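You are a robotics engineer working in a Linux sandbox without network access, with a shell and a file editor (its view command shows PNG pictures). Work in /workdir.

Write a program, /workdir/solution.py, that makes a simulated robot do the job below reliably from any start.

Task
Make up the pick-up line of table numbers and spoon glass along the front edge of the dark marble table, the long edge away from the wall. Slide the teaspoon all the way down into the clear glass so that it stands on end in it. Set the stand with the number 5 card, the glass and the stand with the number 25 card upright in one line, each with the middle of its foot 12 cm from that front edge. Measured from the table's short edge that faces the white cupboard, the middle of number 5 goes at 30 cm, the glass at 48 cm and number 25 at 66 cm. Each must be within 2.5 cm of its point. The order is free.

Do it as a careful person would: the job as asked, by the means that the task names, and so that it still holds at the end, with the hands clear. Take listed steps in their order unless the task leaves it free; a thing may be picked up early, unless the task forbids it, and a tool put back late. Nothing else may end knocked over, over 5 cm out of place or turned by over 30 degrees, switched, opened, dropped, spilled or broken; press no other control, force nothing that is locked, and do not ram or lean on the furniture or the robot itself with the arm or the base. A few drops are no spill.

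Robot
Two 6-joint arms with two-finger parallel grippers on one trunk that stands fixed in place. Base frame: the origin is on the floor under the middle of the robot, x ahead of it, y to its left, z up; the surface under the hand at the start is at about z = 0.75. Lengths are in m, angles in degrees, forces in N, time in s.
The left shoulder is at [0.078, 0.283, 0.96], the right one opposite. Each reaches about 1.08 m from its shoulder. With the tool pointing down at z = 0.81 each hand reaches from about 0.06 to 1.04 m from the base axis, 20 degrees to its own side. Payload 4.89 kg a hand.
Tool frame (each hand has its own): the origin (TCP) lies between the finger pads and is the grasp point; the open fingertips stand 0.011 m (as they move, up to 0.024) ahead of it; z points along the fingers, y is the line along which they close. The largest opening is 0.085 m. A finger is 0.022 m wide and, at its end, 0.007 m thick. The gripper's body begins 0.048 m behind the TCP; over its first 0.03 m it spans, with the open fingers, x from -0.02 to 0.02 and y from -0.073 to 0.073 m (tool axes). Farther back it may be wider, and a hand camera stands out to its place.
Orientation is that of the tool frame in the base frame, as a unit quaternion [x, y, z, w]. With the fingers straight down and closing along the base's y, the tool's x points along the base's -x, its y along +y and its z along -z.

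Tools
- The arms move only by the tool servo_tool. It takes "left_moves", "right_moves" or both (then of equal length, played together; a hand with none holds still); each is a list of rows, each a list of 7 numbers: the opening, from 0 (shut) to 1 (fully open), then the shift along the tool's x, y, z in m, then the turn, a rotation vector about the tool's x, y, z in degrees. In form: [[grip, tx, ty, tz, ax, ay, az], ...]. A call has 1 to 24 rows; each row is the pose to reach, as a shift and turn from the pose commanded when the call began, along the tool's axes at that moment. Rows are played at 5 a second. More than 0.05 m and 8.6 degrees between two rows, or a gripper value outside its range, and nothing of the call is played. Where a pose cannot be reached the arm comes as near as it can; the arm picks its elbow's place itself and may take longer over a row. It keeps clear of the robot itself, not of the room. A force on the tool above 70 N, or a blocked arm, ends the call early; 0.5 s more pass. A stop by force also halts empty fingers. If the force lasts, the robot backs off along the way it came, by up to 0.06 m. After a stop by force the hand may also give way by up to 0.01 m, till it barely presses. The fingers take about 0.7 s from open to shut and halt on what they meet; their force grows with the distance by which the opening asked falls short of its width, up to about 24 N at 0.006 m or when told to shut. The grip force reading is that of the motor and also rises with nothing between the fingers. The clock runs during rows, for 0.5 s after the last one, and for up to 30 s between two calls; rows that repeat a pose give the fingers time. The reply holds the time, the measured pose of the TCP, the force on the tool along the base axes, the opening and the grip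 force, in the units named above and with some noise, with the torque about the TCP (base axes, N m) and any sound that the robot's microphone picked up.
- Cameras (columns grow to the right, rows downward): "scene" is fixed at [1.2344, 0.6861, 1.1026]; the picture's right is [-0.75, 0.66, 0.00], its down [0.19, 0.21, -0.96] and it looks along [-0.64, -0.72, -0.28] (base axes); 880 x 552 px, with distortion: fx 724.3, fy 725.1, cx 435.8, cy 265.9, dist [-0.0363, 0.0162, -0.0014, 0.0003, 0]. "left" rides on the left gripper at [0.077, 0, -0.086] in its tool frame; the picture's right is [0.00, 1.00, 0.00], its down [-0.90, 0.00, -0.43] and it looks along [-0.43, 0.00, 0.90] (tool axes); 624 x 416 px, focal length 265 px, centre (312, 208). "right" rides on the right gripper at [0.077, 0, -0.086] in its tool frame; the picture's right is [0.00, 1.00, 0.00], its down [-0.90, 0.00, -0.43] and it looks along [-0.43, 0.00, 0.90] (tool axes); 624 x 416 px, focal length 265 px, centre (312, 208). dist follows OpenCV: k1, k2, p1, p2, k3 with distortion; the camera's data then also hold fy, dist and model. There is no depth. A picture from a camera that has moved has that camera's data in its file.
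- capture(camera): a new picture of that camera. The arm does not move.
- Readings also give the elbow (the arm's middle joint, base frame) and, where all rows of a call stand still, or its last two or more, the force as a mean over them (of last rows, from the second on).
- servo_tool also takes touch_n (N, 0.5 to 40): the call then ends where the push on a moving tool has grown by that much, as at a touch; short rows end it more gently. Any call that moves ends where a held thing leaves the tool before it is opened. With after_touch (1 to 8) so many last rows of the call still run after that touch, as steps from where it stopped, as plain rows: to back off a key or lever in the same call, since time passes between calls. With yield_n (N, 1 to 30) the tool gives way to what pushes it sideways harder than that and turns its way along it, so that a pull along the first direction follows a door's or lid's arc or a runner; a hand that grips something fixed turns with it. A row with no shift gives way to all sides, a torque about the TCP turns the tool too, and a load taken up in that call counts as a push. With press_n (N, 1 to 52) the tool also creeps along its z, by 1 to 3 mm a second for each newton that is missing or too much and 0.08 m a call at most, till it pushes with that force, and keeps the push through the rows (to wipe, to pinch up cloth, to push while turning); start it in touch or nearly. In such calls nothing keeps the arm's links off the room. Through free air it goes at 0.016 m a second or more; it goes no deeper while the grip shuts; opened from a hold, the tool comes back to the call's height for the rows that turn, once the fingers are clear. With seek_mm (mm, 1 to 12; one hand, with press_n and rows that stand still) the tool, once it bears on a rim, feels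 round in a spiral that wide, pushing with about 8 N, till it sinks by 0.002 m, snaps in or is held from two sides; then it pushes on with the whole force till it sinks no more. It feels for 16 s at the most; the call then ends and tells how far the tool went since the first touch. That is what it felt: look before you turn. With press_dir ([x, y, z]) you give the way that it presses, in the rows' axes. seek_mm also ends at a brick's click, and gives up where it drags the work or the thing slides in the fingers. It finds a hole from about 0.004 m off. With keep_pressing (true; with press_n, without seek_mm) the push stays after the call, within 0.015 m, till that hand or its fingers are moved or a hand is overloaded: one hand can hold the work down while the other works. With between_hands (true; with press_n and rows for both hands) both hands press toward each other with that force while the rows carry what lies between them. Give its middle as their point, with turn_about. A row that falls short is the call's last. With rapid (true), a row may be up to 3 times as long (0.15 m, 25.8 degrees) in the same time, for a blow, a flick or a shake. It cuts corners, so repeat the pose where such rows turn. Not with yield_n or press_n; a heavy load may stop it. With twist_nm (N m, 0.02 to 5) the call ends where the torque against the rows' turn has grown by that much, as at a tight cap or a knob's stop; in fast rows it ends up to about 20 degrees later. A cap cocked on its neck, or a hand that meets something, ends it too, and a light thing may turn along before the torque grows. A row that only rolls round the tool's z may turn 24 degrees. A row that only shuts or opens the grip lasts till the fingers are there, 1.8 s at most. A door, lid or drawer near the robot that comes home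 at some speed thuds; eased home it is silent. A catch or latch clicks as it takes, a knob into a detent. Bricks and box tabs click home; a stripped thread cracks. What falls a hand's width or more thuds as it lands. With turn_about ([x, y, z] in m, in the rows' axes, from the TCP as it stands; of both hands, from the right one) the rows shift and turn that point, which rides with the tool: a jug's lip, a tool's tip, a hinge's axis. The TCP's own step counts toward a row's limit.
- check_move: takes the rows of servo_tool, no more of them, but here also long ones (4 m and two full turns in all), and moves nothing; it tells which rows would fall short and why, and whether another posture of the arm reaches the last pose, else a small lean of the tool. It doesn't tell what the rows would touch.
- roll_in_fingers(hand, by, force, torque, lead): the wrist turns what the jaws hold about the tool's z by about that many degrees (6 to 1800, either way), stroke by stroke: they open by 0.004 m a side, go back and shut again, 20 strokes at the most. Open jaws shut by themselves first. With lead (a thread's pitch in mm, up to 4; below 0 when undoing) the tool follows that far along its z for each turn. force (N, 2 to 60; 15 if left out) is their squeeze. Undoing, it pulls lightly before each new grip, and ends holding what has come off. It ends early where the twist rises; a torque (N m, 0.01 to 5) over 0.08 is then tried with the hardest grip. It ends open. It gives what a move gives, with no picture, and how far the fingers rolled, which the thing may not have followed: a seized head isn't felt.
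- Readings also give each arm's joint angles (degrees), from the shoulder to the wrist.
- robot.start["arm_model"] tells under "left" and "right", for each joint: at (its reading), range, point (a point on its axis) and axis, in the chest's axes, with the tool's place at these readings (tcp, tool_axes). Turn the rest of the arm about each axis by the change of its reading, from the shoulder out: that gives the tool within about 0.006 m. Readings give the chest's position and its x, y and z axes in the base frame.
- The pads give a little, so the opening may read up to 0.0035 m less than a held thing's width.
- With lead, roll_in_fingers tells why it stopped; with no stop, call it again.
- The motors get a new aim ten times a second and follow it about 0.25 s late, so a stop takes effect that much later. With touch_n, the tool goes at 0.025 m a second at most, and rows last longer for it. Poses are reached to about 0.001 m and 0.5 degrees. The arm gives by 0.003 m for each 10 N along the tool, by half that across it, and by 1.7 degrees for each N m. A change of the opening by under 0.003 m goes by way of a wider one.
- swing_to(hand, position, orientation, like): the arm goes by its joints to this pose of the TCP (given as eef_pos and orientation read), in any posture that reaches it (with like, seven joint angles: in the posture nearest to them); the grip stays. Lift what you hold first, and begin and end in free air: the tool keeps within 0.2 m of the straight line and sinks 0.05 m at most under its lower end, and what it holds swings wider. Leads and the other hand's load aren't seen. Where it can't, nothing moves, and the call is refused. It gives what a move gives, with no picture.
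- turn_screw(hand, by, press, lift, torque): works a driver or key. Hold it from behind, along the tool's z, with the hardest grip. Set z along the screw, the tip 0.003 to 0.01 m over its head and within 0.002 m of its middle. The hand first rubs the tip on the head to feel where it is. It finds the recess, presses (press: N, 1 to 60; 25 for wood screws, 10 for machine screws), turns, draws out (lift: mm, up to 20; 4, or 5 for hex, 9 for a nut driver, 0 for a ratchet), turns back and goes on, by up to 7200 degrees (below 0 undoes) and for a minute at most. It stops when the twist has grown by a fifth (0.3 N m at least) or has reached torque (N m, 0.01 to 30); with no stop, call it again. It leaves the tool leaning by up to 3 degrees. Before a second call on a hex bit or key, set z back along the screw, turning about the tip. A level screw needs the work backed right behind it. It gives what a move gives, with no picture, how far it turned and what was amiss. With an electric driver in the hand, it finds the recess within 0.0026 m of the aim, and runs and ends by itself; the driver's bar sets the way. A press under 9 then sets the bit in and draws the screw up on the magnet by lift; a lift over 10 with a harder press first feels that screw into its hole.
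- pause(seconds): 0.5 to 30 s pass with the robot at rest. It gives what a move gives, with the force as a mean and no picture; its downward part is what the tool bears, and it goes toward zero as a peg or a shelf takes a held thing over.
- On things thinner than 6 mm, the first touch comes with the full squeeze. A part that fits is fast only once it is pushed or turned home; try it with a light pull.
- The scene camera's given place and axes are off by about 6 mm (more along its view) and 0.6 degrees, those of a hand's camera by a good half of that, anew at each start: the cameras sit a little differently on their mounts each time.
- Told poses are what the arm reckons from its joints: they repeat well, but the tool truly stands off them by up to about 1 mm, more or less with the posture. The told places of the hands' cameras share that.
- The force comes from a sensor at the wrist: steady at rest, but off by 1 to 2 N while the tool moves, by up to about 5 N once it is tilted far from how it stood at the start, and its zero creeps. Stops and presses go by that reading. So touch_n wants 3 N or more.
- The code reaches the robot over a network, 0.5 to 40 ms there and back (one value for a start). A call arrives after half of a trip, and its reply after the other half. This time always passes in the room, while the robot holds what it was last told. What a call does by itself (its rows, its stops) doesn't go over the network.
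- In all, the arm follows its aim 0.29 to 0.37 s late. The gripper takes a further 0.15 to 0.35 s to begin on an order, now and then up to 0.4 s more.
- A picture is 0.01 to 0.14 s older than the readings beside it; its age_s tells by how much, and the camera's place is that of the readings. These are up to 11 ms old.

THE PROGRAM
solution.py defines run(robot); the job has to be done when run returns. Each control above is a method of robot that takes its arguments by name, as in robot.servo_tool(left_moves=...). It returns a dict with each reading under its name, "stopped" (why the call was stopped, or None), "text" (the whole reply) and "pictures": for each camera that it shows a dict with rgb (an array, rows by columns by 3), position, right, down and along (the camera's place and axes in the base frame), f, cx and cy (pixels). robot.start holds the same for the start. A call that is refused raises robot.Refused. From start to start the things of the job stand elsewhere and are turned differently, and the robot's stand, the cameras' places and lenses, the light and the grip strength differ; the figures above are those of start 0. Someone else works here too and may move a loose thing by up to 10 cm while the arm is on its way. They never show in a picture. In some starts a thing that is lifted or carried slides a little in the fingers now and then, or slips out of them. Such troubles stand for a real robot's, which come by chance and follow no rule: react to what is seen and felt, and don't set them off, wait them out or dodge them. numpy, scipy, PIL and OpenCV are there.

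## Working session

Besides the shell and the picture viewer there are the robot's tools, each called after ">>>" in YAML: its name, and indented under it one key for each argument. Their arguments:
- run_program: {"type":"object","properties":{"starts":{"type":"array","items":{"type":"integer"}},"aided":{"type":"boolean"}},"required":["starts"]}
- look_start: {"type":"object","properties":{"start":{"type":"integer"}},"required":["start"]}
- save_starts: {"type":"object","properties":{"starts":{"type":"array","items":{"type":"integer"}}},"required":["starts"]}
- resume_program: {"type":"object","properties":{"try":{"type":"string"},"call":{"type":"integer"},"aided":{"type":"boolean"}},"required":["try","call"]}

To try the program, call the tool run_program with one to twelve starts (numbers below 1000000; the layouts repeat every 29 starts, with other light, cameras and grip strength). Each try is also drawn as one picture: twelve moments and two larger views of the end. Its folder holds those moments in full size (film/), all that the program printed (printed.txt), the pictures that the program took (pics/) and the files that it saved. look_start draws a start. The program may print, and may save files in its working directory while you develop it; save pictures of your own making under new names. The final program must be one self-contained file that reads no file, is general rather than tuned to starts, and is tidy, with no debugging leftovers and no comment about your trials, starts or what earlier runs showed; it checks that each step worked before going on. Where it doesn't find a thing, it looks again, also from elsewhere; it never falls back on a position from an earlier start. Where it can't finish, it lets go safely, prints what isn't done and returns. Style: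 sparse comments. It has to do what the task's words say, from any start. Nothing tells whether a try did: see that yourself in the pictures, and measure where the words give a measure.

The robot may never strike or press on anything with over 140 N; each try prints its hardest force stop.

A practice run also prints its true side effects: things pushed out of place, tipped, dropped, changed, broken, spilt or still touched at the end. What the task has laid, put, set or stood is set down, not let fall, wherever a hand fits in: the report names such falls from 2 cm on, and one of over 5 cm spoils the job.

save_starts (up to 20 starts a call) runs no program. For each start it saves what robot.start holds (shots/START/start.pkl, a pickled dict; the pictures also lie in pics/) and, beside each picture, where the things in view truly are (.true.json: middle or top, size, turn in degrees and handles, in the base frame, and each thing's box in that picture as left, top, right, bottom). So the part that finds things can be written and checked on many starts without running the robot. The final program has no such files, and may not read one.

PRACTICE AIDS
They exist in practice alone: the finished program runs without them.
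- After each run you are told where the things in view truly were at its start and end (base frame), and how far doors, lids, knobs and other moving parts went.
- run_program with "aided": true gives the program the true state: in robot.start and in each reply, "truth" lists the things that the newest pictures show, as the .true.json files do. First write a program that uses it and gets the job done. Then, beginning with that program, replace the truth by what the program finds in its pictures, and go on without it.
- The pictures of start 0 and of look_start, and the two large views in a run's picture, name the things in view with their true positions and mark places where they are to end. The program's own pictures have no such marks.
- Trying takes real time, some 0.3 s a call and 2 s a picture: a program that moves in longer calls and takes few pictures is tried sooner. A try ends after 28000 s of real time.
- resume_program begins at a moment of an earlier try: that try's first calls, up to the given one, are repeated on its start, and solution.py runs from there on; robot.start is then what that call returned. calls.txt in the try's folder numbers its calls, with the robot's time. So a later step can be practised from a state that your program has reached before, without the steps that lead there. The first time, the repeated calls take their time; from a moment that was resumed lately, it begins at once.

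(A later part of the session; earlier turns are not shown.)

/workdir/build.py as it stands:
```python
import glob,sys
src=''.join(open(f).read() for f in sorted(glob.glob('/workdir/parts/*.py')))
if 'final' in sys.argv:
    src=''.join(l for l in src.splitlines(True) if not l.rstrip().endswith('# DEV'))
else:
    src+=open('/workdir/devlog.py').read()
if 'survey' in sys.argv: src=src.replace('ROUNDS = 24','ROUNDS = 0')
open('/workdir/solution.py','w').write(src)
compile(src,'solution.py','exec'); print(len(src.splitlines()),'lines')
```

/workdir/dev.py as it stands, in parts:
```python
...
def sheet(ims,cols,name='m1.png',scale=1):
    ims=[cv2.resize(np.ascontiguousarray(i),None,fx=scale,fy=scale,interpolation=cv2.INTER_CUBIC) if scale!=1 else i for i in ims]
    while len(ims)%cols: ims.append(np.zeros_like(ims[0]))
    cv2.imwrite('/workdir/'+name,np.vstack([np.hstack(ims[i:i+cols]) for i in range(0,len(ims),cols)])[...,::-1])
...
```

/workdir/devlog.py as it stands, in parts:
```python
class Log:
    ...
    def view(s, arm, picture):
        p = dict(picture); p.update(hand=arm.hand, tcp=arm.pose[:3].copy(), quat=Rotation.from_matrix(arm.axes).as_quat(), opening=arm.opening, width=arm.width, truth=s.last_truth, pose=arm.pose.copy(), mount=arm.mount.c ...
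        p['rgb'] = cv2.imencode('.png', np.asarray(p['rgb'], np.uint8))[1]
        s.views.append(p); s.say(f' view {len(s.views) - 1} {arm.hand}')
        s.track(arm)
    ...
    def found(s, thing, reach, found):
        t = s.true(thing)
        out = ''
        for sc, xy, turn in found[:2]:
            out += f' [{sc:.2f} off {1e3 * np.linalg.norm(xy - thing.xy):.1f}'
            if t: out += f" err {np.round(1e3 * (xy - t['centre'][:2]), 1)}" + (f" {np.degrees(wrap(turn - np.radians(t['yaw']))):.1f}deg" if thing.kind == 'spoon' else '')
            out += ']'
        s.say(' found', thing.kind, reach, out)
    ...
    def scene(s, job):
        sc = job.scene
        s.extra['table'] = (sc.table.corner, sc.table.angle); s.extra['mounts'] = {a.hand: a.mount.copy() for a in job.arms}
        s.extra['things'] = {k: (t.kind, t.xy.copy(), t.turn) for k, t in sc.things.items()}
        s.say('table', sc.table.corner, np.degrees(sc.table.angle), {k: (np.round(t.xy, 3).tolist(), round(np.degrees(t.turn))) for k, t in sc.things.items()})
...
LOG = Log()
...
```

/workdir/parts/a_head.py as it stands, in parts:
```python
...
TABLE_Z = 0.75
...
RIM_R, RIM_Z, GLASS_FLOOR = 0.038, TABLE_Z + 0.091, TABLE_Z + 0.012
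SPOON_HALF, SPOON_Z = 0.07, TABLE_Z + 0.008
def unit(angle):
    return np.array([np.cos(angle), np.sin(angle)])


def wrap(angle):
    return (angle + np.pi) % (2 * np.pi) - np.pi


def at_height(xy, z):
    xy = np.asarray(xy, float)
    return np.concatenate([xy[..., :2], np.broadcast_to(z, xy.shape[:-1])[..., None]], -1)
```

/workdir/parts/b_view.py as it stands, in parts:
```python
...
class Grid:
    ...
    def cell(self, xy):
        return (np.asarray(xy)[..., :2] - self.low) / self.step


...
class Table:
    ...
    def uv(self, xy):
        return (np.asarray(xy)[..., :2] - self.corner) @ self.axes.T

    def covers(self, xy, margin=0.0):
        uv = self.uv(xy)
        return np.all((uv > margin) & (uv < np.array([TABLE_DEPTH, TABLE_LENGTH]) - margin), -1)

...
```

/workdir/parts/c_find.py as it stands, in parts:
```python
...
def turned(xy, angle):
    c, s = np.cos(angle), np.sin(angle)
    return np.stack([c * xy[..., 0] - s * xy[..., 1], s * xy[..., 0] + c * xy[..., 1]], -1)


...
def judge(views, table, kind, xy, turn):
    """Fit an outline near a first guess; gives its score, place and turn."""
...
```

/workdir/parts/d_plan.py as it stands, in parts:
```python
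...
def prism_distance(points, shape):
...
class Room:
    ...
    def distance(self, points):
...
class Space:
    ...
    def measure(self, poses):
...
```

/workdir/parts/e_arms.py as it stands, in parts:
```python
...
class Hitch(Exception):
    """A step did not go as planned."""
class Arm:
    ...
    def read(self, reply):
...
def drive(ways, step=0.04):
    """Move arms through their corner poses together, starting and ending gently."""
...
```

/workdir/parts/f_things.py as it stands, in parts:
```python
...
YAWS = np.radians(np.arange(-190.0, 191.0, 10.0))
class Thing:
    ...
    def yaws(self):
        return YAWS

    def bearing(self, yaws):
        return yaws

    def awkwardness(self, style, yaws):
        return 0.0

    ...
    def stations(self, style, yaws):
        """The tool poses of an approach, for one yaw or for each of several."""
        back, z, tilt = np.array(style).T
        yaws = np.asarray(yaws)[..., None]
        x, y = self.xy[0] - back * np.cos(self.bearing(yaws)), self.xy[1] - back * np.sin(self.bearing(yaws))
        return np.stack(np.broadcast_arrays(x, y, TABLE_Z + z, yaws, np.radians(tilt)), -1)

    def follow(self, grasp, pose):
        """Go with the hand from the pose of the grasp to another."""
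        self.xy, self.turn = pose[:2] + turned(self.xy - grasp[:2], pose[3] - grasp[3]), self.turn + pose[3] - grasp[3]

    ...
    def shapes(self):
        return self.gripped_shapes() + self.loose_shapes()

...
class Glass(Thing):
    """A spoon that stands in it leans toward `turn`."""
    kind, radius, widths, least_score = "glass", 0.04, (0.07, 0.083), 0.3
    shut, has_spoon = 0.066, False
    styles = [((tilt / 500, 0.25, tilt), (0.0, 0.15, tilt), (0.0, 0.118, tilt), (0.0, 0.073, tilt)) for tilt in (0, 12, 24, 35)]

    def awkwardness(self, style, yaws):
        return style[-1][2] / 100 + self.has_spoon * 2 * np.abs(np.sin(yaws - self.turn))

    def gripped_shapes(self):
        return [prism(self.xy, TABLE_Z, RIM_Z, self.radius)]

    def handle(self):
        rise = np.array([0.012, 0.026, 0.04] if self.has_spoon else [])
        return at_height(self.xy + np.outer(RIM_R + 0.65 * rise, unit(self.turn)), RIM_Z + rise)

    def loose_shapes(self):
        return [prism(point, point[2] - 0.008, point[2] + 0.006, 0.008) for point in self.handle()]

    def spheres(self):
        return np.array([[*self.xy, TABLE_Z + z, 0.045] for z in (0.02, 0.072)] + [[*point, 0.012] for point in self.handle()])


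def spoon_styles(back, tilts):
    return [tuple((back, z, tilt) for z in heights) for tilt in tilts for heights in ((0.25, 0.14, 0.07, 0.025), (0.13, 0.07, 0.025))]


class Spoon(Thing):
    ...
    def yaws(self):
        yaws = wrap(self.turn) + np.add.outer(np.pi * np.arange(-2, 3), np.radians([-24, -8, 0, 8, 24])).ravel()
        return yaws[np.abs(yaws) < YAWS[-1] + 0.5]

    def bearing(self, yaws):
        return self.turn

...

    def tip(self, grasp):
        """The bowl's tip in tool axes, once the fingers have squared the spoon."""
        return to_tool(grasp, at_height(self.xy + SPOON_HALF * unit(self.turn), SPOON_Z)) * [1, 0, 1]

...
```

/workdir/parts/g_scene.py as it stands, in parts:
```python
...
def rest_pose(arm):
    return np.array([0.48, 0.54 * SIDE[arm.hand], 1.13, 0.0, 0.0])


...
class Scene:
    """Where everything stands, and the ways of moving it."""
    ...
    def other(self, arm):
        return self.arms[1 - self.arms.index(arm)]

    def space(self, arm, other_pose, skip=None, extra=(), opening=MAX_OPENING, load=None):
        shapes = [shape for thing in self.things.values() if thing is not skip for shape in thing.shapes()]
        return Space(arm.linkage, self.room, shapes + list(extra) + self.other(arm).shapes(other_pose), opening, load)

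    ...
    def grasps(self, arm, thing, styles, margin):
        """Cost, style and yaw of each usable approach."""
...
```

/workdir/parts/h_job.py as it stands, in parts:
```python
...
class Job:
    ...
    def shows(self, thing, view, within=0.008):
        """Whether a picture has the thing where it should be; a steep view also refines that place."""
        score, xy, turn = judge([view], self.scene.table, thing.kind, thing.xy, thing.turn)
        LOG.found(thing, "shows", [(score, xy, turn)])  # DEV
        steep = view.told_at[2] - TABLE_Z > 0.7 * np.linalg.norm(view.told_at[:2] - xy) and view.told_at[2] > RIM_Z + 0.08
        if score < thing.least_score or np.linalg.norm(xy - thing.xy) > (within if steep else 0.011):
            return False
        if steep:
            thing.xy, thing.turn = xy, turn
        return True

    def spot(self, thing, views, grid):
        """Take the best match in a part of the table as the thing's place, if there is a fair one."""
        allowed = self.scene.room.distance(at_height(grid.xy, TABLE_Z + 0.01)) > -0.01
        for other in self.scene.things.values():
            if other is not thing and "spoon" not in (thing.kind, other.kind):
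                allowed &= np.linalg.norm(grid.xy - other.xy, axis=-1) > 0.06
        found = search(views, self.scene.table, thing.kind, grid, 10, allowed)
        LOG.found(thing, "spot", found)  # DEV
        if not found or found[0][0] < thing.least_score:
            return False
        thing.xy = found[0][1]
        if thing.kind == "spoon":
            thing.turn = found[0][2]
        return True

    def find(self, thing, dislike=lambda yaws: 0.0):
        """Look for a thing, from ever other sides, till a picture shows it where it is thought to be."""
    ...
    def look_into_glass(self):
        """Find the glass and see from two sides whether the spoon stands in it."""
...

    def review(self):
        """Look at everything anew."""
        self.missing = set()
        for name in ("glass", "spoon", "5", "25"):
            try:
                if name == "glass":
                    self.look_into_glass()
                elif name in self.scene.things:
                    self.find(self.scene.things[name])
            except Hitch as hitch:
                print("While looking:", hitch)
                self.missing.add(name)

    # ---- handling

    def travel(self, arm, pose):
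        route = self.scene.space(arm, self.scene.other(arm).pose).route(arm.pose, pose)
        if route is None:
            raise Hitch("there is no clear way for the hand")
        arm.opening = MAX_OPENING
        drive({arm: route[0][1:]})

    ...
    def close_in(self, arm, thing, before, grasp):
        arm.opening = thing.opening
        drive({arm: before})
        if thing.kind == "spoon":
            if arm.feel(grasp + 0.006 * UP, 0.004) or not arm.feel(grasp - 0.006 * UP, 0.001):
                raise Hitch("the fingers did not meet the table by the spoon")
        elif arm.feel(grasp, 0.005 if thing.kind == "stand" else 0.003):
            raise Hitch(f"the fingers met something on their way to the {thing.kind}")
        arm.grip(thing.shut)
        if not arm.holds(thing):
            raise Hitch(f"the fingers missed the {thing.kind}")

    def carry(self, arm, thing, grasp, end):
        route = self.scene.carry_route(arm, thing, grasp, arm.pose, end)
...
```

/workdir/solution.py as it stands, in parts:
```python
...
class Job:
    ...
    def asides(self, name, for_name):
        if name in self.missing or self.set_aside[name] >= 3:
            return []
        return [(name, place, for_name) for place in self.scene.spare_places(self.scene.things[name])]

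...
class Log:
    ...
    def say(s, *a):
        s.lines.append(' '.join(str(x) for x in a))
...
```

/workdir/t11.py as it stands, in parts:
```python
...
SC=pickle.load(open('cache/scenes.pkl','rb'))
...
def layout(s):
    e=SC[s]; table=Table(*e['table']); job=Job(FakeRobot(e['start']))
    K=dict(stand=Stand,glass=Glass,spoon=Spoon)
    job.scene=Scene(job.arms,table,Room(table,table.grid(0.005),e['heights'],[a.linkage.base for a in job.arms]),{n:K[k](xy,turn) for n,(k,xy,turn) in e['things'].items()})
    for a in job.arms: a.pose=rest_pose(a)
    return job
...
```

```bash
cd /workdir && python - <<'EOF'
import re
p='parts/f_things.py'; s=open(p).read()
old="""    styles = [((tilt / 500, 0.25, tilt), (0.0, 0.15, tilt), (0.0, 0.118, tilt), (0.0, 0.073, tilt)) for tilt in (0, 12, 24, 35)]
"""
new=old+"""    styles += [((0.14, 0.25, 40), (0.1, 0.19, tilt), (0.065, 0.125, tilt), (0.003, 0.076, tilt)) for tilt in (45, 55)]
"""
assert old in s; open(p,'w').write(s.replace(old,new))
p='parts/h_job.py'; s=open(p).read()
old=s[s.index('        """Whether a picture has the thing where it should be; a steep'):s.index('    def spot(self')]
new='''        """Whether a picture has the thing where it should be; refines that place (in a flat view only sideways)."""
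        score, xy, turn = judge([view], self.scene.table, thing.kind, thing.xy, thing.turn)
        LOG.found(thing, "shows", [(score, xy, turn)])  # DEV
        sight = xy - view.told_at[:2]
        steep = view.told_at[2] - TABLE_Z > 0.7 * np.linalg.norm(sight) and view.told_at[2] > RIM_Z + 0.08
        if score < thing.least_score or np.linalg.norm(xy - thing.xy) > (within if steep else 0.011):
            return False
        if not steep:
            xy, turn = xy - sight * ((xy - thing.xy) @ sight) / (sight @ sight), thing.turn
        thing.xy, thing.turn = xy, turn
        return True

'''
s=s.replace(old,new)
old=s[s.index('    def review(self):'):s.index('    # ---- handling')]
new='''    def review(self):
        """Look at everything anew."""
        things = self.scene.things
        may_be_in = "spoon" not in things or "spoon" in self.missing or np.linalg.norm(things["spoon"].xy - things["glass"].xy) < 0.13
        self.missing = set()
        for name in ("glass", "spoon", "5", "25"):
            try:
                if name == "glass" and may_be_in:
                    self.look_into_glass()
                elif name in things:
                    self.find(things[name])
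            except Hitch as hitch:
                print("While looking:", hitch)
                self.missing.add(name)

'''
s=s.replace(old,new)
open(p,'w').write(s)
EOF
python build.py; cat pl.sh; cat t11.py; cat rep.py; cat dev.py | head -80
```

```text
1668 lines
(python t11.py $1 $(seq 0 2 28) > o1.txt 2>&1 & python t11.py $1 $(seq 1 2 28) > o2.txt 2>&1; wait); sort -n o1.txt o2.txt | sed -E 's/( \| )?(5|25|glass|spoon) [lr] c(0\.[0-9]|1\.[0-5]) t[-0-9low]* y[-0-9>]*/./g' | grep -v 'True \.*$'
# offline planning on the 29 surveyed scenes
from dev import *
SC=pickle.load(open('cache/scenes.pkl','rb'))
class FakeRobot:
    def __init__(s,start): s.start=start
def layout(s):
    e=SC[s]; table=Table(*e['table']); job=Job(FakeRobot(e['start']))
    K=dict(stand=Stand,glass=Glass,spoon=Spoon)
    job.scene=Scene(job.arms,table,Room(table,table.grid(0.005),e['heights'],[a.linkage.base for a in job.arms]),{n:K[k](xy,turn) for n,(k,xy,turn) in e['things'].items()})
    for a in job.arms: a.pose=rest_pose(a)
    return job
def shove(job,name,rng):
    sc=job.scene; t=sc.things[name]
    for _ in range(100):
        xy=t.xy+rng.uniform(0.04,0.1)*unit(rng.uniform(0,6.283))
        pts=np.array([xy+s*unit(t.turn) for s in ((-.06,0,.06) if name=='spoon' else (0,))]); r=0.015 if name=='spoon' else t.radius
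        if not sc.table.covers(pts,r+0.005).all() or sc.table.uv(xy)[0]>0.56: continue
        P=at_height(pts,TABLE_Z+0.005)
        d=min([sc.room.distance(P).min()]+[prism_distance(P,sh).min() for o in sc.things.values() if o is not t for sh in o.shapes()])
        if d>r+0.01: t.xy=xy; return
def simulate(job):
    sc=job.scene; out=[]; LOG.plan=lambda *a:None
    for k in range(12):
        if not job.misplaced() and 'spoon' not in sc.things: return out,True
        t=time.time(); ch=job.choose()
        if ch is None: return out+['STUCK '+str({n:(sc.table.uv(t.xy).round(2).tolist(),round(np.degrees(t.turn))) for n,t in sc.things.items()})],False
        name,goal,parking,plan=ch; thing=sc.things[name]; job.next=parking; parking=parking is not None
        c,arm,style,yaw,end=plan
        out.append(f"{name}{' PARK'*parking} {arm.hand[0]} c{c:.1f} t{style[-1][2]}{'low'*(len(style)<4)} y{np.degrees(yaw):.0f}>{np.degrees(end[3]):.0f}"+(f" {time.time()-t:.0f}s" if time.time()-t>6 else ''))
        if c>1.5:
            rest=rest_pose(sc.other(arm)); P=thing.stations(style,yaw); e,cl=sc.space(arm,rest,thing,thing.loose_shapes()).measure(P[:-1]); c2=sc.space(arm,rest,thing,thing.loose_shapes(),thing.opening).measure(P[-1:])[1]
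            R=sc.carry_route(arm,thing,P[-1],P[-1]+LIFT*UP,end); Q=along_path(R[0],100); e3,c3=sc.space(arm,rest,thing,opening=thing.widths[1],load=thing.load(P[-1])).measure(Q)
            out[-1]+=f" [e{e.min():.1f} c{1e3*cl.min():.0f}/{1e3*c2[0]:.0f} R{R[1]:.1f} e{e3.min():.1f} c{1e3*c3.min():.0f} z{Q[:,2].max():.2f}]"
        if goal is None:
            del sc.things['spoon']; sc.things['glass'].turn=end[3]; sc.things['glass'].has_spoon=True
        else: thing.follow(thing.stations(style,yaw)[-1],end)
        job.set_aside[name]+=parking
    return out,False
if __name__=='__main__':
    seed=int(sys.argv[1])
    for s in map(int,sys.argv[2:]):
        job=layout(s)
        if seed:
            rng=np.random.default_rng(seed*100+s)
            for n in job.scene.things: shove(job,n,rng)
        out,ok=simulate(job); print(s,ok,' | '.join(out),flush=True)
import sys,glob,re,os
for r in sorted(glob.glob(f'/workdir/runs/{sys.argv[1]}_start*'),key=lambda s:int(s.split('start')[1])):
    if not os.path.exists(r+'/log.txt'): print(r,'no log'); continue
    L=open(r+'/log.txt').read().splitlines(); n=int(r.split('start')[1]); out=[]
    for l in L:
        if l.startswith('PLAN') and 'cost' in l:
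            m=re.match(r'PLAN (\w+) .*-> (None|\[.*?\]) cost ([\d.]+) (\w)\w+ tilt (\S+)',l); out.append(f"{'dip' if m[2]=='None' else m[1]}:{m[4]}{m[5]}")
        elif l.startswith('HITCH'): out.append('!'+re.sub(r'stopped in row \d+ \(\w+ hand\): |; the commanded.*','',l[6:]))
        elif l.startswith('CRASH'): out.append('CRASH')
    print(n,f'(L{n%29})',' | '.join(out),L[-1])
import pickle,glob,numpy as np,cv2,json,time,sys
for f in sorted(glob.glob('/workdir/parts/*.py')): exec(compile(open(f).read(),f,'exec'))
def load(run):
    d=pickle.load(open(run+'/data.pkl','rb'))
    th={}
    for src in [d['start']['truth']]+[v['truth'] for v in d['views']]:
        for t in src:
            c=t.get('centre',t.get('top'))
            n=t['name']
            if n=='table number': n+='R' if c[1]<0 else 'L'
            th[n]=t
    d['truth']=th
    d['mounts']={h:np.zeros(6) for h in HANDS}
    d['V']=[View(v['hand'],v,d['mounts'][v['hand']],np.array(v['tcp']),Rotation.from_quat(v['quat']).as_matrix(),v.get('opening',0.085)) for v in d['views']]
    return d
key=lambda s:int(s.split('start')[1])
RUNS4=sorted(glob.glob('/workdir/runs/004_*'),key=key)
RUNS5=sorted(glob.glob('/workdir/runs/005_*'),key=key)
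def prep(run):
    import os
    d=load(run)
    c=run.replace('/runs/','/cache/')+'.pkl'
    if os.path.exists(c):
        m,co,an=pickle.load(open(c,'rb'))
        for h in HANDS: d['mounts'][h][:]=m[h]
        d['table']=Table(co,an)
    else:
        t=find_table(d['V'][:2]); calibrate(d['V'],t,d['mounts']); t=refine_table(d['V'],t); d['table']=t
        os.makedirs('/workdir/cache',exist_ok=True); pickle.dump((d['mounts'],t.corner,t.angle),open(c,'wb'))
    return d
np.set_printoptions(precision=1,suppress=True,linewidth=200)
def loadrun(run):
    d=pickle.load(open(f'/workdir/runs/{run}/data.pkl','rb'))
    for v in d['views']: v['rgb']=cv2.imdecode(v['rgb'],1)
    d['mounts']=d['extra'].get('mounts',{h:np.zeros(6) for h in HANDS}); d['table']=Table(*d['extra'].get('table',((0.55,-0.478),0)))
    d['V']=[View(v['hand'],v,d['mounts'][v['hand']],np.array(v['tcp']),Rotation.from_quat(v['quat']).as_matrix(),v['opening']) for v in d['views']]
    return d
def sheet(ims,cols,name='m1.png',scale=1):
    ims=[cv2.resize(np.ascontiguousarray(i),None,fx=scale,fy=scale,interpolation=cv2.INTER_CUBIC) if scale!=1 else i for i in ims]
    while len(ims)%cols: ims.append(np.zeros_like(ims[0]))
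    cv2.imwrite('/workdir/'+name,np.vstack([np.hstack(ims[i:i+cols]) for i in range(0,len(ims),cols)])[...,::-1])
exec(open('/workdir/devlog.py').read())
```

```bash
cd /workdir && cat > t27.py <<'EOF'
# share of shoves after which a thing has no grasp at all (others ignored)
from t11 import *
name=sys.argv[1]; tot=bad=0
for s in range(29):
    job=layout(s); sc=job.scene; t=sc.things[name]; x0=t.xy.copy(); fails=[]
    for a in range(0,360,45):
      for r in (0.06,0.1):
        xy=x0+r*unit(np.radians(a))
        pts=np.array([xy+k*unit(t.turn) for k in ((-.06,0,.06) if name=='spoon' else (0,))]); rad=0.015 if name=='spoon' else t.radius
        if not sc.table.covers(pts,rad+0.005).all(): continue
        P=at_height(pts,TABLE_Z+0.005)
        d=min([sc.room.distance(P).min()]+[prism_distance(P,sh).min() for o in sc.things.values() if o is not t for sh in o.shapes()])
        if d<rad+0.01: continue
        t.xy=xy; tot+=1
        lone=Scene(sc.arms,sc.table,sc.room,{name:t})
        if not any(True for arm in sc.arms for _ in lone.grasps(arm,t,t.styles,0.002)): fails.append((a,r)); bad+=1
    t.xy=x0
    if fails: print(s,np.round(1e3*x0),np.round(1e3*sc.table.uv(x0)),round(np.degrees(t.turn)),fails,flush=True)
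print(name,bad,'of',tot)
EOF
(python t27.py spoon > o1.txt 2>&1; python t27.py 5 >> o1.txt 2>&1) & (python t27.py glass > o2.txt 2>&1; python t27.py 25 >> o2.txt 2>&1); wait; cat o1.txt o2.txt
```

```text
3 [975. 164.] [423. 742.] 323 [(0, 0.06), (0, 0.1), (45, 0.1), (315, 0.06), (315, 0.1)]
5 [877.   0.] [326. 530.] 198 [(0, 0.1), (315, 0.06)]
15 [948. 289.] [399. 818.] 262 [(315, 0.06), (315, 0.1)]
22 [777. -65.] [226. 463.] 266 [(315, 0.1)]
24 [878.  -0.] [278. 530.] 90 [(0, 0.06)]
spoon 11 of 355
5 0 of 399
glass 0 of 421
25 0 of 394
```

```bash
cd /workdir && cat > t28.py <<'EOF'
from t11 import *
cases=[(3,0,.06),(3,0,.1),(3,45,.1),(3,315,.06),(3,315,.1),(5,0,.1),(5,315,.06),(15,315,.06),(15,315,.1),(22,315,.1),(24,0,.06)]
ims=[]
for s,a,r in cases:
    job=layout(s); sc=job.scene; t=sc.things['spoon']; t.xy=t.xy+r*unit(np.radians(a))
    lone=Scene(sc.arms,sc.table,sc.room,{'spoon':t}); best=[]
    for arm in sc.arms:
        sp=lone.space(arm,rest_pose(sc.other(arm)),t); nr=lone.space(arm,rest_pose(sc.other(arm)),t,opening=t.opening); yaws=t.yaws()
        for st in t.styles:
            P=t.stations(st,yaws); e,c=sp.measure(P[:,:-1]); e2,c2=nr.measure(P[:,-1:])
            for i in range(len(yaws)): best.append((min(min(e[i].min(),e2[i,0])*0.04,c[i].min(),c2[i,0]),arm.hand[0],st[-1][2],len(st),round(np.degrees(yaws[i])),round(min(e[i].min(),e2[i,0]),2),round(1e3*c[i].min()),round(1e3*c2[i,0])))
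    best.sort(reverse=True); print(s,a,r,np.round(1e3*t.xy),round(np.degrees(t.turn)),[b[1:] for b in best[:2]])
    H=SC[s]['heights']; g=sc.room.grid; im=np.dstack([np.clip(H/0.25*255+60*(H>0),0,255)]*3).astype(np.uint8); im=cv2.resize(im,None,fx=2,fy=2,interpolation=cv2.INTER_NEAREST)
    p=[tuple((2*g.cell(t.xy+k*unit(t.turn)))[::-1].astype(int).tolist()) for k in (-.07,.07)]
    cv2.line(im,p[0],p[1],(255,0,0),2); cv2.circle(im,p[1],5,(255,0,0),-1); im=np.ascontiguousarray(im[::-1,::-1]); cv2.putText(im,str((s,a,r)),(5,270),0,0.6,(0,255,0)); ims.append(cv2.resize(im,(480,280)))
sheet(ims,3)
EOF
python t28.py
```

```text
3 0 0.06 [1035.  164.] 323 [('l', 20, 3, -13, np.float64(-0.58), 61, 35), ('l', 20, 3, -29, np.float64(-0.63), 66, 35)]
3 0 0.1 [1075.  164.] 323 [('l', 20, 3, -13, np.float64(-1.54), 45, 35), ('l', 20, 3, -29, np.float64(-1.6), 30, 35)]
3 45 0.1 [1045.  234.] 323 [('l', 20, 3, -13, np.float64(-0.44), 1, 3), ('l', 20, 3, -29, np.float64(-0.53), 1, 1)]
3 315 0.06 [1017.  121.] 323 [('l', 20, 3, -13, np.float64(-0.46), 92, 35), ('l', 20, 3, -29, np.float64(-0.48), 88, 35)]
3 315 0.1 [1045.   93.] 323 [('l', 20, 3, -13, np.float64(-1.35), 74, 35), ('l', 20, 3, -29, np.float64(-1.37), 60, 35)]
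5 0 0.1 [977.   0.] 198 [('r', 20, 3, 26, np.float64(-0.36), -2, 4), ('r', 20, 3, 18, np.float64(-0.38), 1, 4)]
5 315 0.06 [920. -42.] 198 [('r', 4, 3, 42, np.float64(-0.31), -30, -26), ('r', 12, 4, 42, np.float64(-0.22), -30, -31)]
15 315 0.06 [990. 247.] 262 [('l', 20, 3, -74, np.float64(-0.07), 65, 35), ('l', 20, 3, 58, np.float64(-0.28), 91, 35)]
15 315 0.1 [1019.  218.] 262 [('l', 20, 3, -74, np.float64(-0.86), 53, 35), ('l', 20, 3, 58, np.float64(-1.15), 62, 35)]
22 315 0.1 [ 848. -136.] 266 [('r', 20, 4, 62, np.float64(2.49), -25, -6), ('r', 20, 3, 62, np.float64(2.69), -25, -6)]
24 0 0.06 [938.  -0.] 90 [('l', 20, 3, -66, np.float64(-0.04), 69, 35), ('r', 20, 3, 66, np.float64(-0.11), 15, 14)]
```

View /workdir/m1.png

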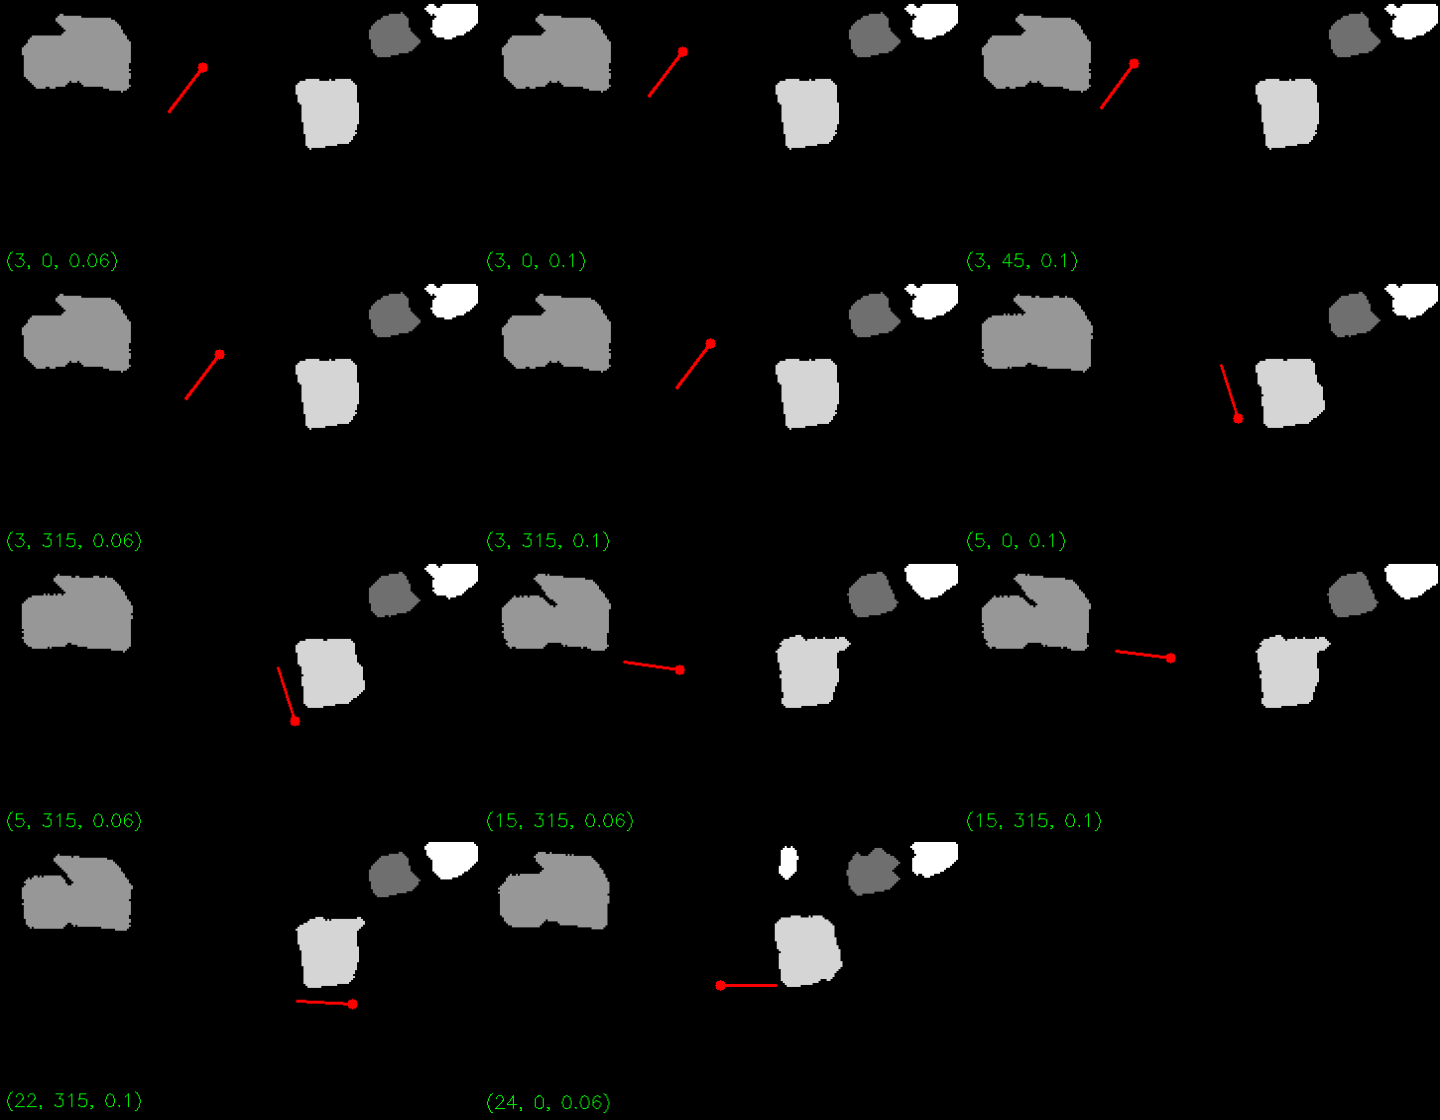

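```bash
cd /workdir && cp -r parts parts_v2 && python - <<'EOF'
p='parts/f_things.py'; s=open(p).read()
old=s[s.index('    def bearing(self, yaws):\n        return yaws'):s.index('    def awkwardness(self, style, yaws):\n        return 0.0')]
s=s.replace(old,'''    def grip_point(self, style):
        return self.xy

    def opening_at(self, yaw):
        return self.opening

    def square_to(self, grasp):
        pass

''')
old=s[s.index('        yaws = np.asarray(yaws)[..., None]'):s.index('    def follow(')]
s=s.replace(old,'''        yaws, (x, y) = np.asarray(yaws)[..., None], self.grip_point(style)
        return np.stack(np.broadcast_arrays(x - back * np.cos(yaws), y - back * np.sin(yaws), TABLE_Z + z, yaws, np.radians(tilt)), -1)

''')
old=s[s.index('def spoon_styles'):s.index('    def tip(self, grasp)')]
s=s.replace(old,'''def spoon_styles(tilts):
    return [tuple((max(z - 0.07, 0) * max(tilt - 4, 0) / 50, z, tilt) for z in heights)
            for tilt in tilts for heights in ((0.25, 0.14, 0.07, 0.025), (0.13, 0.07, 0.025))]


class Spoon(Thing):
    """Its bowl lies toward `turn`. It is moved about by the neck, and put into the glass by the handle."""
    kind, radius, widths, least_score = "spoon", SPOON_HALF, (0.001, 0.015), 0.3
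    opening, touch = 0.024, 6.0
    styles, dip_styles = spoon_styles((4, 12, 20, 30, 40)), spoon_styles((-4, -12))

    def yaws(self):
        yaws = wrap(self.turn) + np.add.outer(np.pi * np.arange(-2, 3), np.radians([-50, -38, -24, -8, 0, 8, 24, 38, 50])).ravel()
        return yaws[np.abs(yaws) < YAWS[-1] + 0.5]

    def grip_point(self, style):
        return self.xy - 0.028 * (style in self.dip_styles) * unit(self.turn)

    def opening_at(self, yaw):
        return self.opening + 0.016 * abs(np.tan(yaw - self.turn))

    def square_to(self, grasp):
        """The closing fingers turn the spoon till it lies along them."""
        swing = wrap(2 * (grasp[3] - self.turn)) / 2
        self.xy, self.turn = grasp[:2] + turned(self.xy - grasp[:2], swing), self.turn + swing

    def awkwardness(self, style, yaws):
        return (abs(style[-1][2]) - 4) / 16 + 4 * np.abs(np.sin(yaws - self.turn)) + 0.3 * (style[0][1] < 0.2)

''')
open(p,'w').write(s)
p='parts/h_job.py'; s=open(p).read()
s=s.replace('''        arm.opening = thing.opening
        drive({arm: before})''','''        arm.opening = thing.opening_at(grasp[3])
        drive({arm: before})''')
s=s.replace('''            raise Hitch(f"the fingers missed the {thing.kind}")
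''','''            raise Hitch(f"the fingers missed the {thing.kind}")
        thing.square_to(arm.pose)
''')
open(p,'w').write(s)
EOF
grep -n "bearing" parts/*.py; python t27.py spoon
```

```text
5 [877.   0.] [326. 530.] 198 [(315, 0.06)]
spoon 1 of 355
```

```bash
cd /workdir && python - <<'EOF'
p='parts/f_things.py'; s=open(p).read()
s=s.replace("(max(z - 0.07, 0) * max(tilt - 4, 0) / 50, z, tilt)","(max(z - 0.058, 0.012) * max(tilt, 0) / 50, z, tilt)")
open(p,'w').write(s)
EOF
cat > force1.py <<'EOF'


_steps = Job.steps
_init = Job.__init__
def init(self, robot):
    _init(self, robot)
    k = int(round(robot.start['left_eef_pos'][0] * 1e4)) % 3
    Glass.styles = [Glass.styles[3 + k]]
    Spoon.styles = spoon_styles(((40,), (30,), (40,))[k])
    off = (50, 38, 24)[k]
    aw = Spoon.awkwardness
    Spoon.awkwardness = lambda s, style, yaws: aw(s, style, yaws) if style in s.dip_styles else 8 * np.abs(np.abs(np.sin(yaws - s.turn)) - np.sin(np.radians(off)))
    LOG.say('VARIANT', k)
Job.__init__ = init
def steps(self, margin):
    if 'spoon' in self.scene.things and not self.set_aside['spoon']:
        yield from self.asides('spoon', 'spoon')
    yield from _steps(self, margin)
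Job.steps = steps
EOF
python build.py && cat force1.py >> solution.py
```

```text
1683 lines
```

>>> run_program:
  starts: [1,4,6,7,8,10]
  aided: true

```text
start 1: the program ran to its end; ended at 317 s after 158 calls; force stops 0; side effects: none; picture: runs/017_start1/film.png
truly, at the start (base frame, m): teaspoon middle [0.606, 0.237, 0.757], turned -130.0 degrees; glass top [0.855, 0.226, 0.762], turned 170.0 degrees; tumbler middle [0.855, 0.226, 0.796], turned 170.0 degrees; dark marble table top [0.901, 0.124, 0.75], turned -90.0 degrees; table number middle [0.756, 0.454, 0.855], turned 173.0 degrees; table number middle [0.778, -0.249, 0.855], turned 20.0 degrees
truly, at the end (base frame, m): teaspoon middle [0.679, -0.008, 0.817], turned 151.0 degrees; glass top [0.668, 0.0, 0.762], turned 171.0 degrees; tumbler middle [0.668, 0.0, 0.796], turned 171.0 degrees; dark marble table top [0.901, 0.124, 0.75], turned -90.0 degrees; table number middle [0.671, 0.182, 0.855], turned 174.0 degrees; table number middle [0.67, -0.18, 0.855], turned 20.0 degrees
truly, parts that move: spray bottle trigger turns from 0 (shut) to 20 (open) degrees: -0 at the start, -0 to -0 on the way, -0 at the end
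Looking again: the spoon is not where it was
Done.

start 4: the program ran to its end; ended at 380 s after 179 calls; force stops 0; side effects: none; picture: runs/017_start4/film.png
truly, at the start (base frame, m): teaspoon middle [0.616, -0.012, 0.757], turned 84.0 degrees; glass top [0.789, -0.002, 0.762], turned 1.0 degrees; tumbler middle [0.789, -0.002, 0.796], turned 1.0 degrees; dark marble table top [0.901, 0.074, 0.75], turned -90.0 degrees; table number middle [0.809, 0.435, 0.855], turned 50.0 degrees; table number middle [0.769, -0.429, 0.855], turned 65.0 degrees
truly, at the end (base frame, m): teaspoon middle [0.684, -0.051, 0.817], turned -171.0 degrees; glass top [0.672, -0.051, 0.762], turned 3.0 degrees; tumbler middle [0.672, -0.051, 0.796], turned 3.0 degrees; dark marble table top [0.901, 0.074, 0.75], turned -90.0 degrees; table number middle [0.672, 0.128, 0.855], turned 51.0 degrees; table number middle [0.669, -0.23, 0.855], turned 65.0 degrees
Looking again: the glass is not where it was
Looking again: the glass is not where it was
Done.

start 6: the program ran to its end; ended at 329 s after 164 calls; force stops 0; side effects: none; picture: runs/017_start6/film.png
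truly, at the start (base frame, m): teaspoon middle [0.835, 0.287, 0.757], turned -46.0 degrees; glass top [0.684, 0.08, 0.762], turned -58.0 degrees; tumbler middle [0.684, 0.08, 0.796], turned -58.0 degrees; dark marble table top [0.901, 0.074, 0.75], turned -90.0 degrees; table number middle [0.597, 0.247, 0.855], turned -110.0 degrees; table number middle [0.678, -0.377, 0.855], turned -75.0 degrees
truly, at the end (base frame, m): teaspoon middle [0.682, -0.052, 0.817], turned 174.0 degrees; glass top [0.67, -0.049, 0.762], turned -58.0 degrees; tumbler middle [0.67, -0.049, 0.796], turned -58.0 degrees; dark marble table top [0.901, 0.074, 0.75], turned -90.0 degrees; table number middle [0.67, 0.131, 0.855], turned -110.0 degrees; table number middle [0.669, -0.232, 0.855], turned -64.0 degrees
Looking again: stopped in row 24 (left hand): the held thing left the tool; the commanded pose is now the measured one
Done.

start 7: the program ran to its end; ended at 325 s after 166 calls; force stops 0; side effects: none; picture: runs/017_start7/film.png
truly, at the start (base frame, m): teaspoon middle [0.641, -0.038, 0.757], turned -54.0 degrees; glass top [0.842, -0.057, 0.762], turned -77.0 degrees; tumbler middle [0.842, -0.057, 0.796], turned -77.0 degrees; dark marble table top [0.901, 0.024, 0.75], turned -90.0 degrees; table number middle [0.649, 0.334, 0.855], turned -121.0 degrees; table number middle [0.78, -0.465, 0.855], turned 156.0 degrees; standing paper napkin middle [0.949, -0.19, 0.84], its own corners [[0.948, -0.158, 0.79], [0.953, -0.222, 0.79], [0.955, -0.232, 0.888], [0.942, -0.149, 0.888]], 8% lying open; full napkin box middle [0.95, -0.19, 0.785], turned -82.0 degrees; boxed napkin stack middle [0.95, -0.19, 0.772]; full napkin box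 base middle [0.95, -0.19, 0.757], turned -82.0 degrees; open paper napkin middle [0.94, -0.43, 0.751], its own corners [[0.843, -0.318, 0.75], [0.828, -0.527, 0.75], [1.037, -0.542, 0.75], [1.052, -0.333, 0.75]], 100% lying open
truly, at the end (base frame, m): teaspoon middle [0.679, -0.102, 0.817], turned -177.0 degrees; glass top [0.666, -0.1, 0.762], turned -77.0 degrees; tumbler middle [0.666, -0.1, 0.796], turned -77.0 degrees; dark marble table top [0.901, 0.024, 0.75], turned -90.0 degrees; table number middle [0.67, 0.083, 0.855], turned -121.0 degrees; table number middle [0.672, -0.28, 0.855], turned 155.0 degrees
truly, parts that move: spray bottle trigger turns from 0 (shut) to 20 (open) degrees: -0 at the start, -0 to -0 on the way, -0 at the end
Looking again: the spoon is not where it was
Done.

start 8: the program ran to its end; ended at 330 s after 171 calls; force stops 0; side effects: none; picture: runs/017_start8/film.png
truly, at the start (base frame, m): teaspoon middle [0.82, 0.349, 0.757], turned -103.0 degrees; glass top [0.91, 0.021, 0.762], turned -28.0 degrees; tumbler middle [0.91, 0.021, 0.796], turned -28.0 degrees; dark marble table top [0.901, 0.074, 0.75], turned -90.0 degrees; table number middle [0.914, 0.228, 0.855], turned 163.0 degrees; table number middle [0.713, -0.343, 0.855], turned -32.0 degrees; standing paper napkin middle [0.949, -0.14, 0.84], its own corners [[0.948, -0.108, 0.79], [0.953, -0.172, 0.79], [0.955, -0.182, 0.888], [0.942, -0.099, 0.888]], 8% lying open; full napkin box middle [0.95, -0.14, 0.785], turned -82.0 degrees; boxed napkin stack middle [0.95, -0.14, 0.772]; full napkin box base middle [0.95, -0.14, 0.757], turned -82.0 degrees; open paper napkin middle [0.94, -0.38, 0.751], its own corners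 [[0.843, -0.268, 0.75], [0.828, -0.477, 0.75], [1.037, -0.492, 0.75], [1.052, -0.283, 0.75]], 100% lying open
truly, at the end (base frame, m): teaspoon middle [0.681, -0.058, 0.817], turned 155.0 degrees; glass top [0.67, -0.051, 0.762], turned -28.0 degrees; tumbler middle [0.67, -0.051, 0.796], turned -28.0 degrees; dark marble table top [0.901, 0.074, 0.75], turned -90.0 degrees; table number middle [0.671, 0.129, 0.855], turned 142.0 degrees; table number middle [0.671, -0.23, 0.855], turned -32.0 degrees
Looking again: stopped in row 1 (left hand): the held thing left the tool; the commanded pose is now the measured one
Done.

start 10: the program ran to its end; ended at 302 s after 156 calls; force stops 0; side effects: none; picture: runs/017_start10/film.png
truly, at the start (base frame, m): teaspoon middle [0.725, 0.176, 0.757], turned -159.0 degrees; glass top [0.982, 0.309, 0.762], turned 159.0 degrees; tumbler middle [0.982, 0.309, 0.796], turned 159.0 degrees; dark marble table top [0.951, 0.124, 0.75], turned -90.0 degrees; table number middle [0.725, 0.471, 0.855], turned 95.0 degrees; table number middle [0.715, -0.335, 0.855], turned -122.0 degrees; standing paper napkin middle [0.999, -0.09, 0.84], its own corners [[0.998, -0.058, 0.79], [1.003, -0.122, 0.79], [1.005, -0.132, 0.888], [0.992, -0.049, 0.888]], 8% lying open; full napkin box middle [1.0, -0.09, 0.785], turned -82.0 degrees; boxed napkin stack middle [1.0, -0.09, 0.772]
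truly, at the end (base frame, m): teaspoon middle [0.729, 0.011, 0.818], turned -139.0 degrees; glass top [0.719, 0.003, 0.762], turned 159.0 degrees; tumbler middle [0.719, 0.003, 0.796], turned 159.0 degrees; dark marble table top [0.951, 0.124, 0.75], turned -90.0 degrees; table number middle [0.718, 0.181, 0.855], turned 95.0 degrees; table number middle [0.719, -0.179, 0.855], turned -122.0 degrees
Looking again: the spoon does not stand in the glass
Done.
```

```bash
cd /workdir && python rep.py 017; grep -h VARIANT runs/017_*/log.txt | tr '\n' ' '; echo; grep -E "^PLAN|leaning|HITCH|held|TRUTH|found (glass|spoon)" runs/017_start10/log.txt | cut -c1-200; echo; grep -E "^PLAN|HITCH|TRUTH|found glass" runs/017_start4/log.txt | cut -c1-200
```

```text
1 (L1) spoon:r40 | dip:l-4 | !the spoon is not where it was | dip:l-4 | glass:l35 | stand:r55 | stand:l55 real 277
4 (L4) spoon:r30 | dip:l-4 | glass:r45 | !the glass is not where it was | glass:r45 | !the glass is not where it was | glass:r45 | stand:r55 | stand:l55 real 316
6 (L6) spoon:l40 | !the held thing left the tool | spoon:l40 | dip:l-4 | glass:r35 | stand:r55 | stand:r55 real 300
7 (L7) spoon:r30 | !the spoon is not where it was | spoon:r30 | dip:r-4 | glass:r45 | stand:r55 | stand:l55 real 290
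8 (L8) spoon:l40 | !the held thing left the tool | spoon:l40 | dip:l-4 | glass:l35 | stand:r55 | stand:l55 real 300
10 (L10) spoon:l40 | dip:l-4 | !the spoon does not stand in the glass | glass:l35 | stand:r55 | stand:l55 real 262
VARIANT 0 VARIANT 0 VARIANT 1 VARIANT 0 VARIANT 1 VARIANT 0 
PLAN spoon [0.725 0.176] -> [0.74  0.221] cost 0.19 left tilt 40 yaw -29 -> [-40.  40.] real 43
 found spoon shows  [0.49 off 1.6 err [1.6 0.3] 0.9deg]
 found spoon shows  [0.50 off 0.2 err [1.6 0.5] 0.9deg]
 found spoon shows  [0.47 off 1.0 err [0.7 0.2] 0.6deg]
TRUTH teaspoon [0.725, 0.176, 0.757] -> [0.734, 0.216, 0.757] yaw 155.0 tilt 18 tcp-dist 0.26 w0.085
 found spoon shows  [0.32 off 0.8 err [-2.1  1.9] -9.3deg]
PLAN spoon [0.732 0.218] -> None cost 0.84 left tilt -4 yaw -34 -> [40. 68.] real 85
 found spoon shows  [0.58 off 3.6 err [1.1 0.1] -1.0deg]
 found spoon shows  [0.64 off 0.9 err [0.4 0.6] -0.7deg]
 found spoon shows  [0.59 off 0.4 err [0.1 0.4] -0.7deg]
TRUTH teaspoon [0.734, 0.216, 0.757] -> [0.734, 0.216, 0.792] yaw 156.0 tilt 19 tcp-dist 0.03 w0.008
held 0.33 [ 0.0975 -0.0024  0.0261] swing 1.1
TRUTH teaspoon [0.734, 0.216, 0.792] -> [0.984, 0.311, 0.948] yaw -133.0 tilt 74 tcp-dist 0.03 w0.008
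held 0.33 [ 0.0964 -0.0013  0.024 ] swing 0.0
TRUTH teaspoon [0.984, 0.311, 0.948] -> [0.972, 0.303, 0.922] yaw -133.0 tilt 74 tcp-dist 0.03 w0.008
TRUTH teaspoon [0.972, 0.303, 0.922] -> [0.992, 0.317, 0.818] yaw -138.0 tilt 55 tcp-dist 0.22 w0.085
 found glass shows  [0.42 off 3.3 err [-1.7 -1.5]]
leaning 0.44 39
 found glass shows  [0.35 off 2.7 err [-2.6  1. ]]
leaning 0.48 79
 found glass shows  [0.41 off 3.5 err [0.9 1. ]]
leaning 0.47 263
 found glass shows  [0.45 off 2.7 err [-1.3 -0.5]]
leaning 0.45 145
HITCH the spoon does not stand in the glass
 found glass shows  [0.43 off 1.9 err [-0.6  1.3]]
leaning 0.44 34
 found glass shows  [0.40 off 1.1 err [0.5 1.1]]
leaning 0.46 261
 found glass shows  [0.38 off 3.4 err [-2.8  1.8]]
leaning 0.4 82
 found glass shows  [0.44 off 3.5 err [-0.8 -1.1]]
leaning 0.4 39
PLAN glass [0.981 0.308] -> [0.72  0.001] cost 0.81 left tilt 35 yaw 40 -> [40. 35.] real 153
 found glass shows  [0.54 off 1.9 err [-0.1  0.7]]
 found glass shows  [0.52 off 0.5 err [0.4 0.5]]
 found glass shows  [0.47 off 1.0 err [0.8 1.4]]
TRUTH teaspoon [0.992, 0.317, 0.818] -> [0.729, 0.011, 0.818] yaw -139.0 tilt 55 tcp-dist 0.20 w0.085
TRUTH tumbler [0.982, 0.309, 0.796] -> [0.719, 0.003, 0.796] yaw 159.0 tilt 0 tcp-dist 0.22 w0.085
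 found glass shows  [0.44 off 2.0 err [-1.1  0.1]]
PLAN stand [ 0.714 -0.335] -> [ 0.72  -0.179] cost 0.19 right tilt 55 yaw -30 -> [-30.  55.] real 182
TRUTH table number [0.715, -0.335, 0.855] -> [0.719, -0.179, 0.855] yaw -122.0 tilt 0 tcp-dist 0.22 w0.085
PLAN stand [0.725 0.471] -> [0.72  0.181] cost 0.31 left tilt 55 yaw 0 -> [ 0. 55.] real 215
TRUTH table number [0.725, 0.471, 0.855] -> [0.718, 0.181, 0.855] yaw 95.0 tilt 0 tcp-dist 0.21 w0.085
 found glass shows  [0.44 off 2.5 err [ 0.6 -1.7]]
leaning 0.4 40
 found glass shows  [0.45 off 2.7 err [-1.9 -0.8]]
leaning 0.45 39

PLAN spoon [ 0.615 -0.015] -> [0.649 0.169] cost 0.74 right tilt 30 yaw -57 -> [30. 30.] real 34
TRUTH teaspoon [0.616, -0.012, 0.757] -> [0.645, 0.174, 0.757] yaw -168.0 tilt 13 tcp-dist 0.26 w0.085
PLAN spoon [0.645 0.173] -> None cost 0.53 left tilt -4 yaw 13 -> [10. 68.] real 86
TRUTH teaspoon [0.645, 0.174, 0.757] -> [0.645, 0.174, 0.792] yaw -169.0 tilt 13 tcp-dist 0.03 w0.008
TRUTH teaspoon [0.645, 0.174, 0.792] -> [0.788, -0.002, 0.949] yaw -177.0 tilt 74 tcp-dist 0.03 w0.008
TRUTH teaspoon [0.788, -0.002, 0.949] -> [0.775, -0.009, 0.924] yaw -176.0 tilt 72 tcp-dist 0.03 w0.008
TRUTH teaspoon [0.775, -0.009, 0.924] -> [0.802, -0.002, 0.818] yaw -172.0 tilt 56 tcp-dist 0.20 w0.085
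 found glass shows  [0.55 off 1.5 err [-3.6 -2. ]]
 found glass shows  [0.55 off 2.7 err [-1.4 -0.5]]
 found glass shows  [0.41 off 1.9 err [-2.9 -1.6]]
PLAN glass [ 0.786 -0.004] -> [ 0.669 -0.051] cost 0.65 right tilt 45 yaw 10 -> [10. 45.] real 137
 found glass shows  [0.31 off 2.3 err [-3.4  0.6]]
 found glass shows  [0.28 off 2.0 err [-4.9 -0.7]]
HITCH the glass is not where it was
 found glass shows  [0.50 off 2.0 err [-1.6 -0.3]]
 found glass shows  [0.55 off 2.1 err [-3.4 -1.4]]
PLAN glass [ 0.786 -0.003] -> [ 0.669 -0.051] cost 1.39 right tilt 45 yaw 10 -> [10. 45.] real 163
 found glass shows  [0.27 off 1.9 err [-3.9  0.4]]
HITCH the glass is not where it was
 found glass shows  [0.52 off 2.2 err [-1.2 -1.6]]
 found glass shows  [0.55 off 2.3 err [-3.5 -1.8]]
 found glass shows  [0.49 off 1.8 err [-1.8 -1.3]]
PLAN glass [ 0.787 -0.003] -> [ 0.669 -0.051] cost 2.20 right tilt 45 yaw -20 -> [-20.  45.] real 193
 found glass shows  [0.39 off 1.6 err [-0.2 -1.3]]
 found glass shows  [0.43 off 1.8 err [-1.2  0.2]]
 found glass shows  [0.43 off 3.4 err [2.1 1.1]]
TRUTH teaspoon [0.802, -0.002, 0.818] -> [0.684, -0.051, 0.817] yaw -171.0 tilt 55 tcp-dist 0.20 w0.085
TRUTH tumbler [0.789, -0.002, 0.796] -> [0.672, -0.051, 0.796] yaw 3.0 tilt 0 tcp-dist 0.22 w0.085
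 found glass shows  [0.46 off 2.5 err [-3.6 -0.2]]
PLAN stand [ 0.768 -0.429] -> [ 0.67  -0.231] cost 0.25 right tilt 55 yaw -20 -> [-20.  55.] real 224
TRUTH table number [0.769, -0.429, 0.855] -> [0.669, -0.23, 0.855] yaw 65.0 tilt 0 tcp-dist 0.22 w0.085
PLAN stand [0.808 0.435] -> [0.669 0.129] cost 0.37 left tilt 55 yaw -40 -> [-40.  55.] real 262
TRUTH table number [0.809, 0.435, 0.855] -> [0.672, 0.128, 0.855] yaw 51.0 tilt 0 tcp-dist 0.22 w0.085
 found glass shows  [0.50 off 1.6 err [-2.6 -1.5]]
 found glass shows  [0.51 off 1.3 err [-2.6 -0.2]]
```

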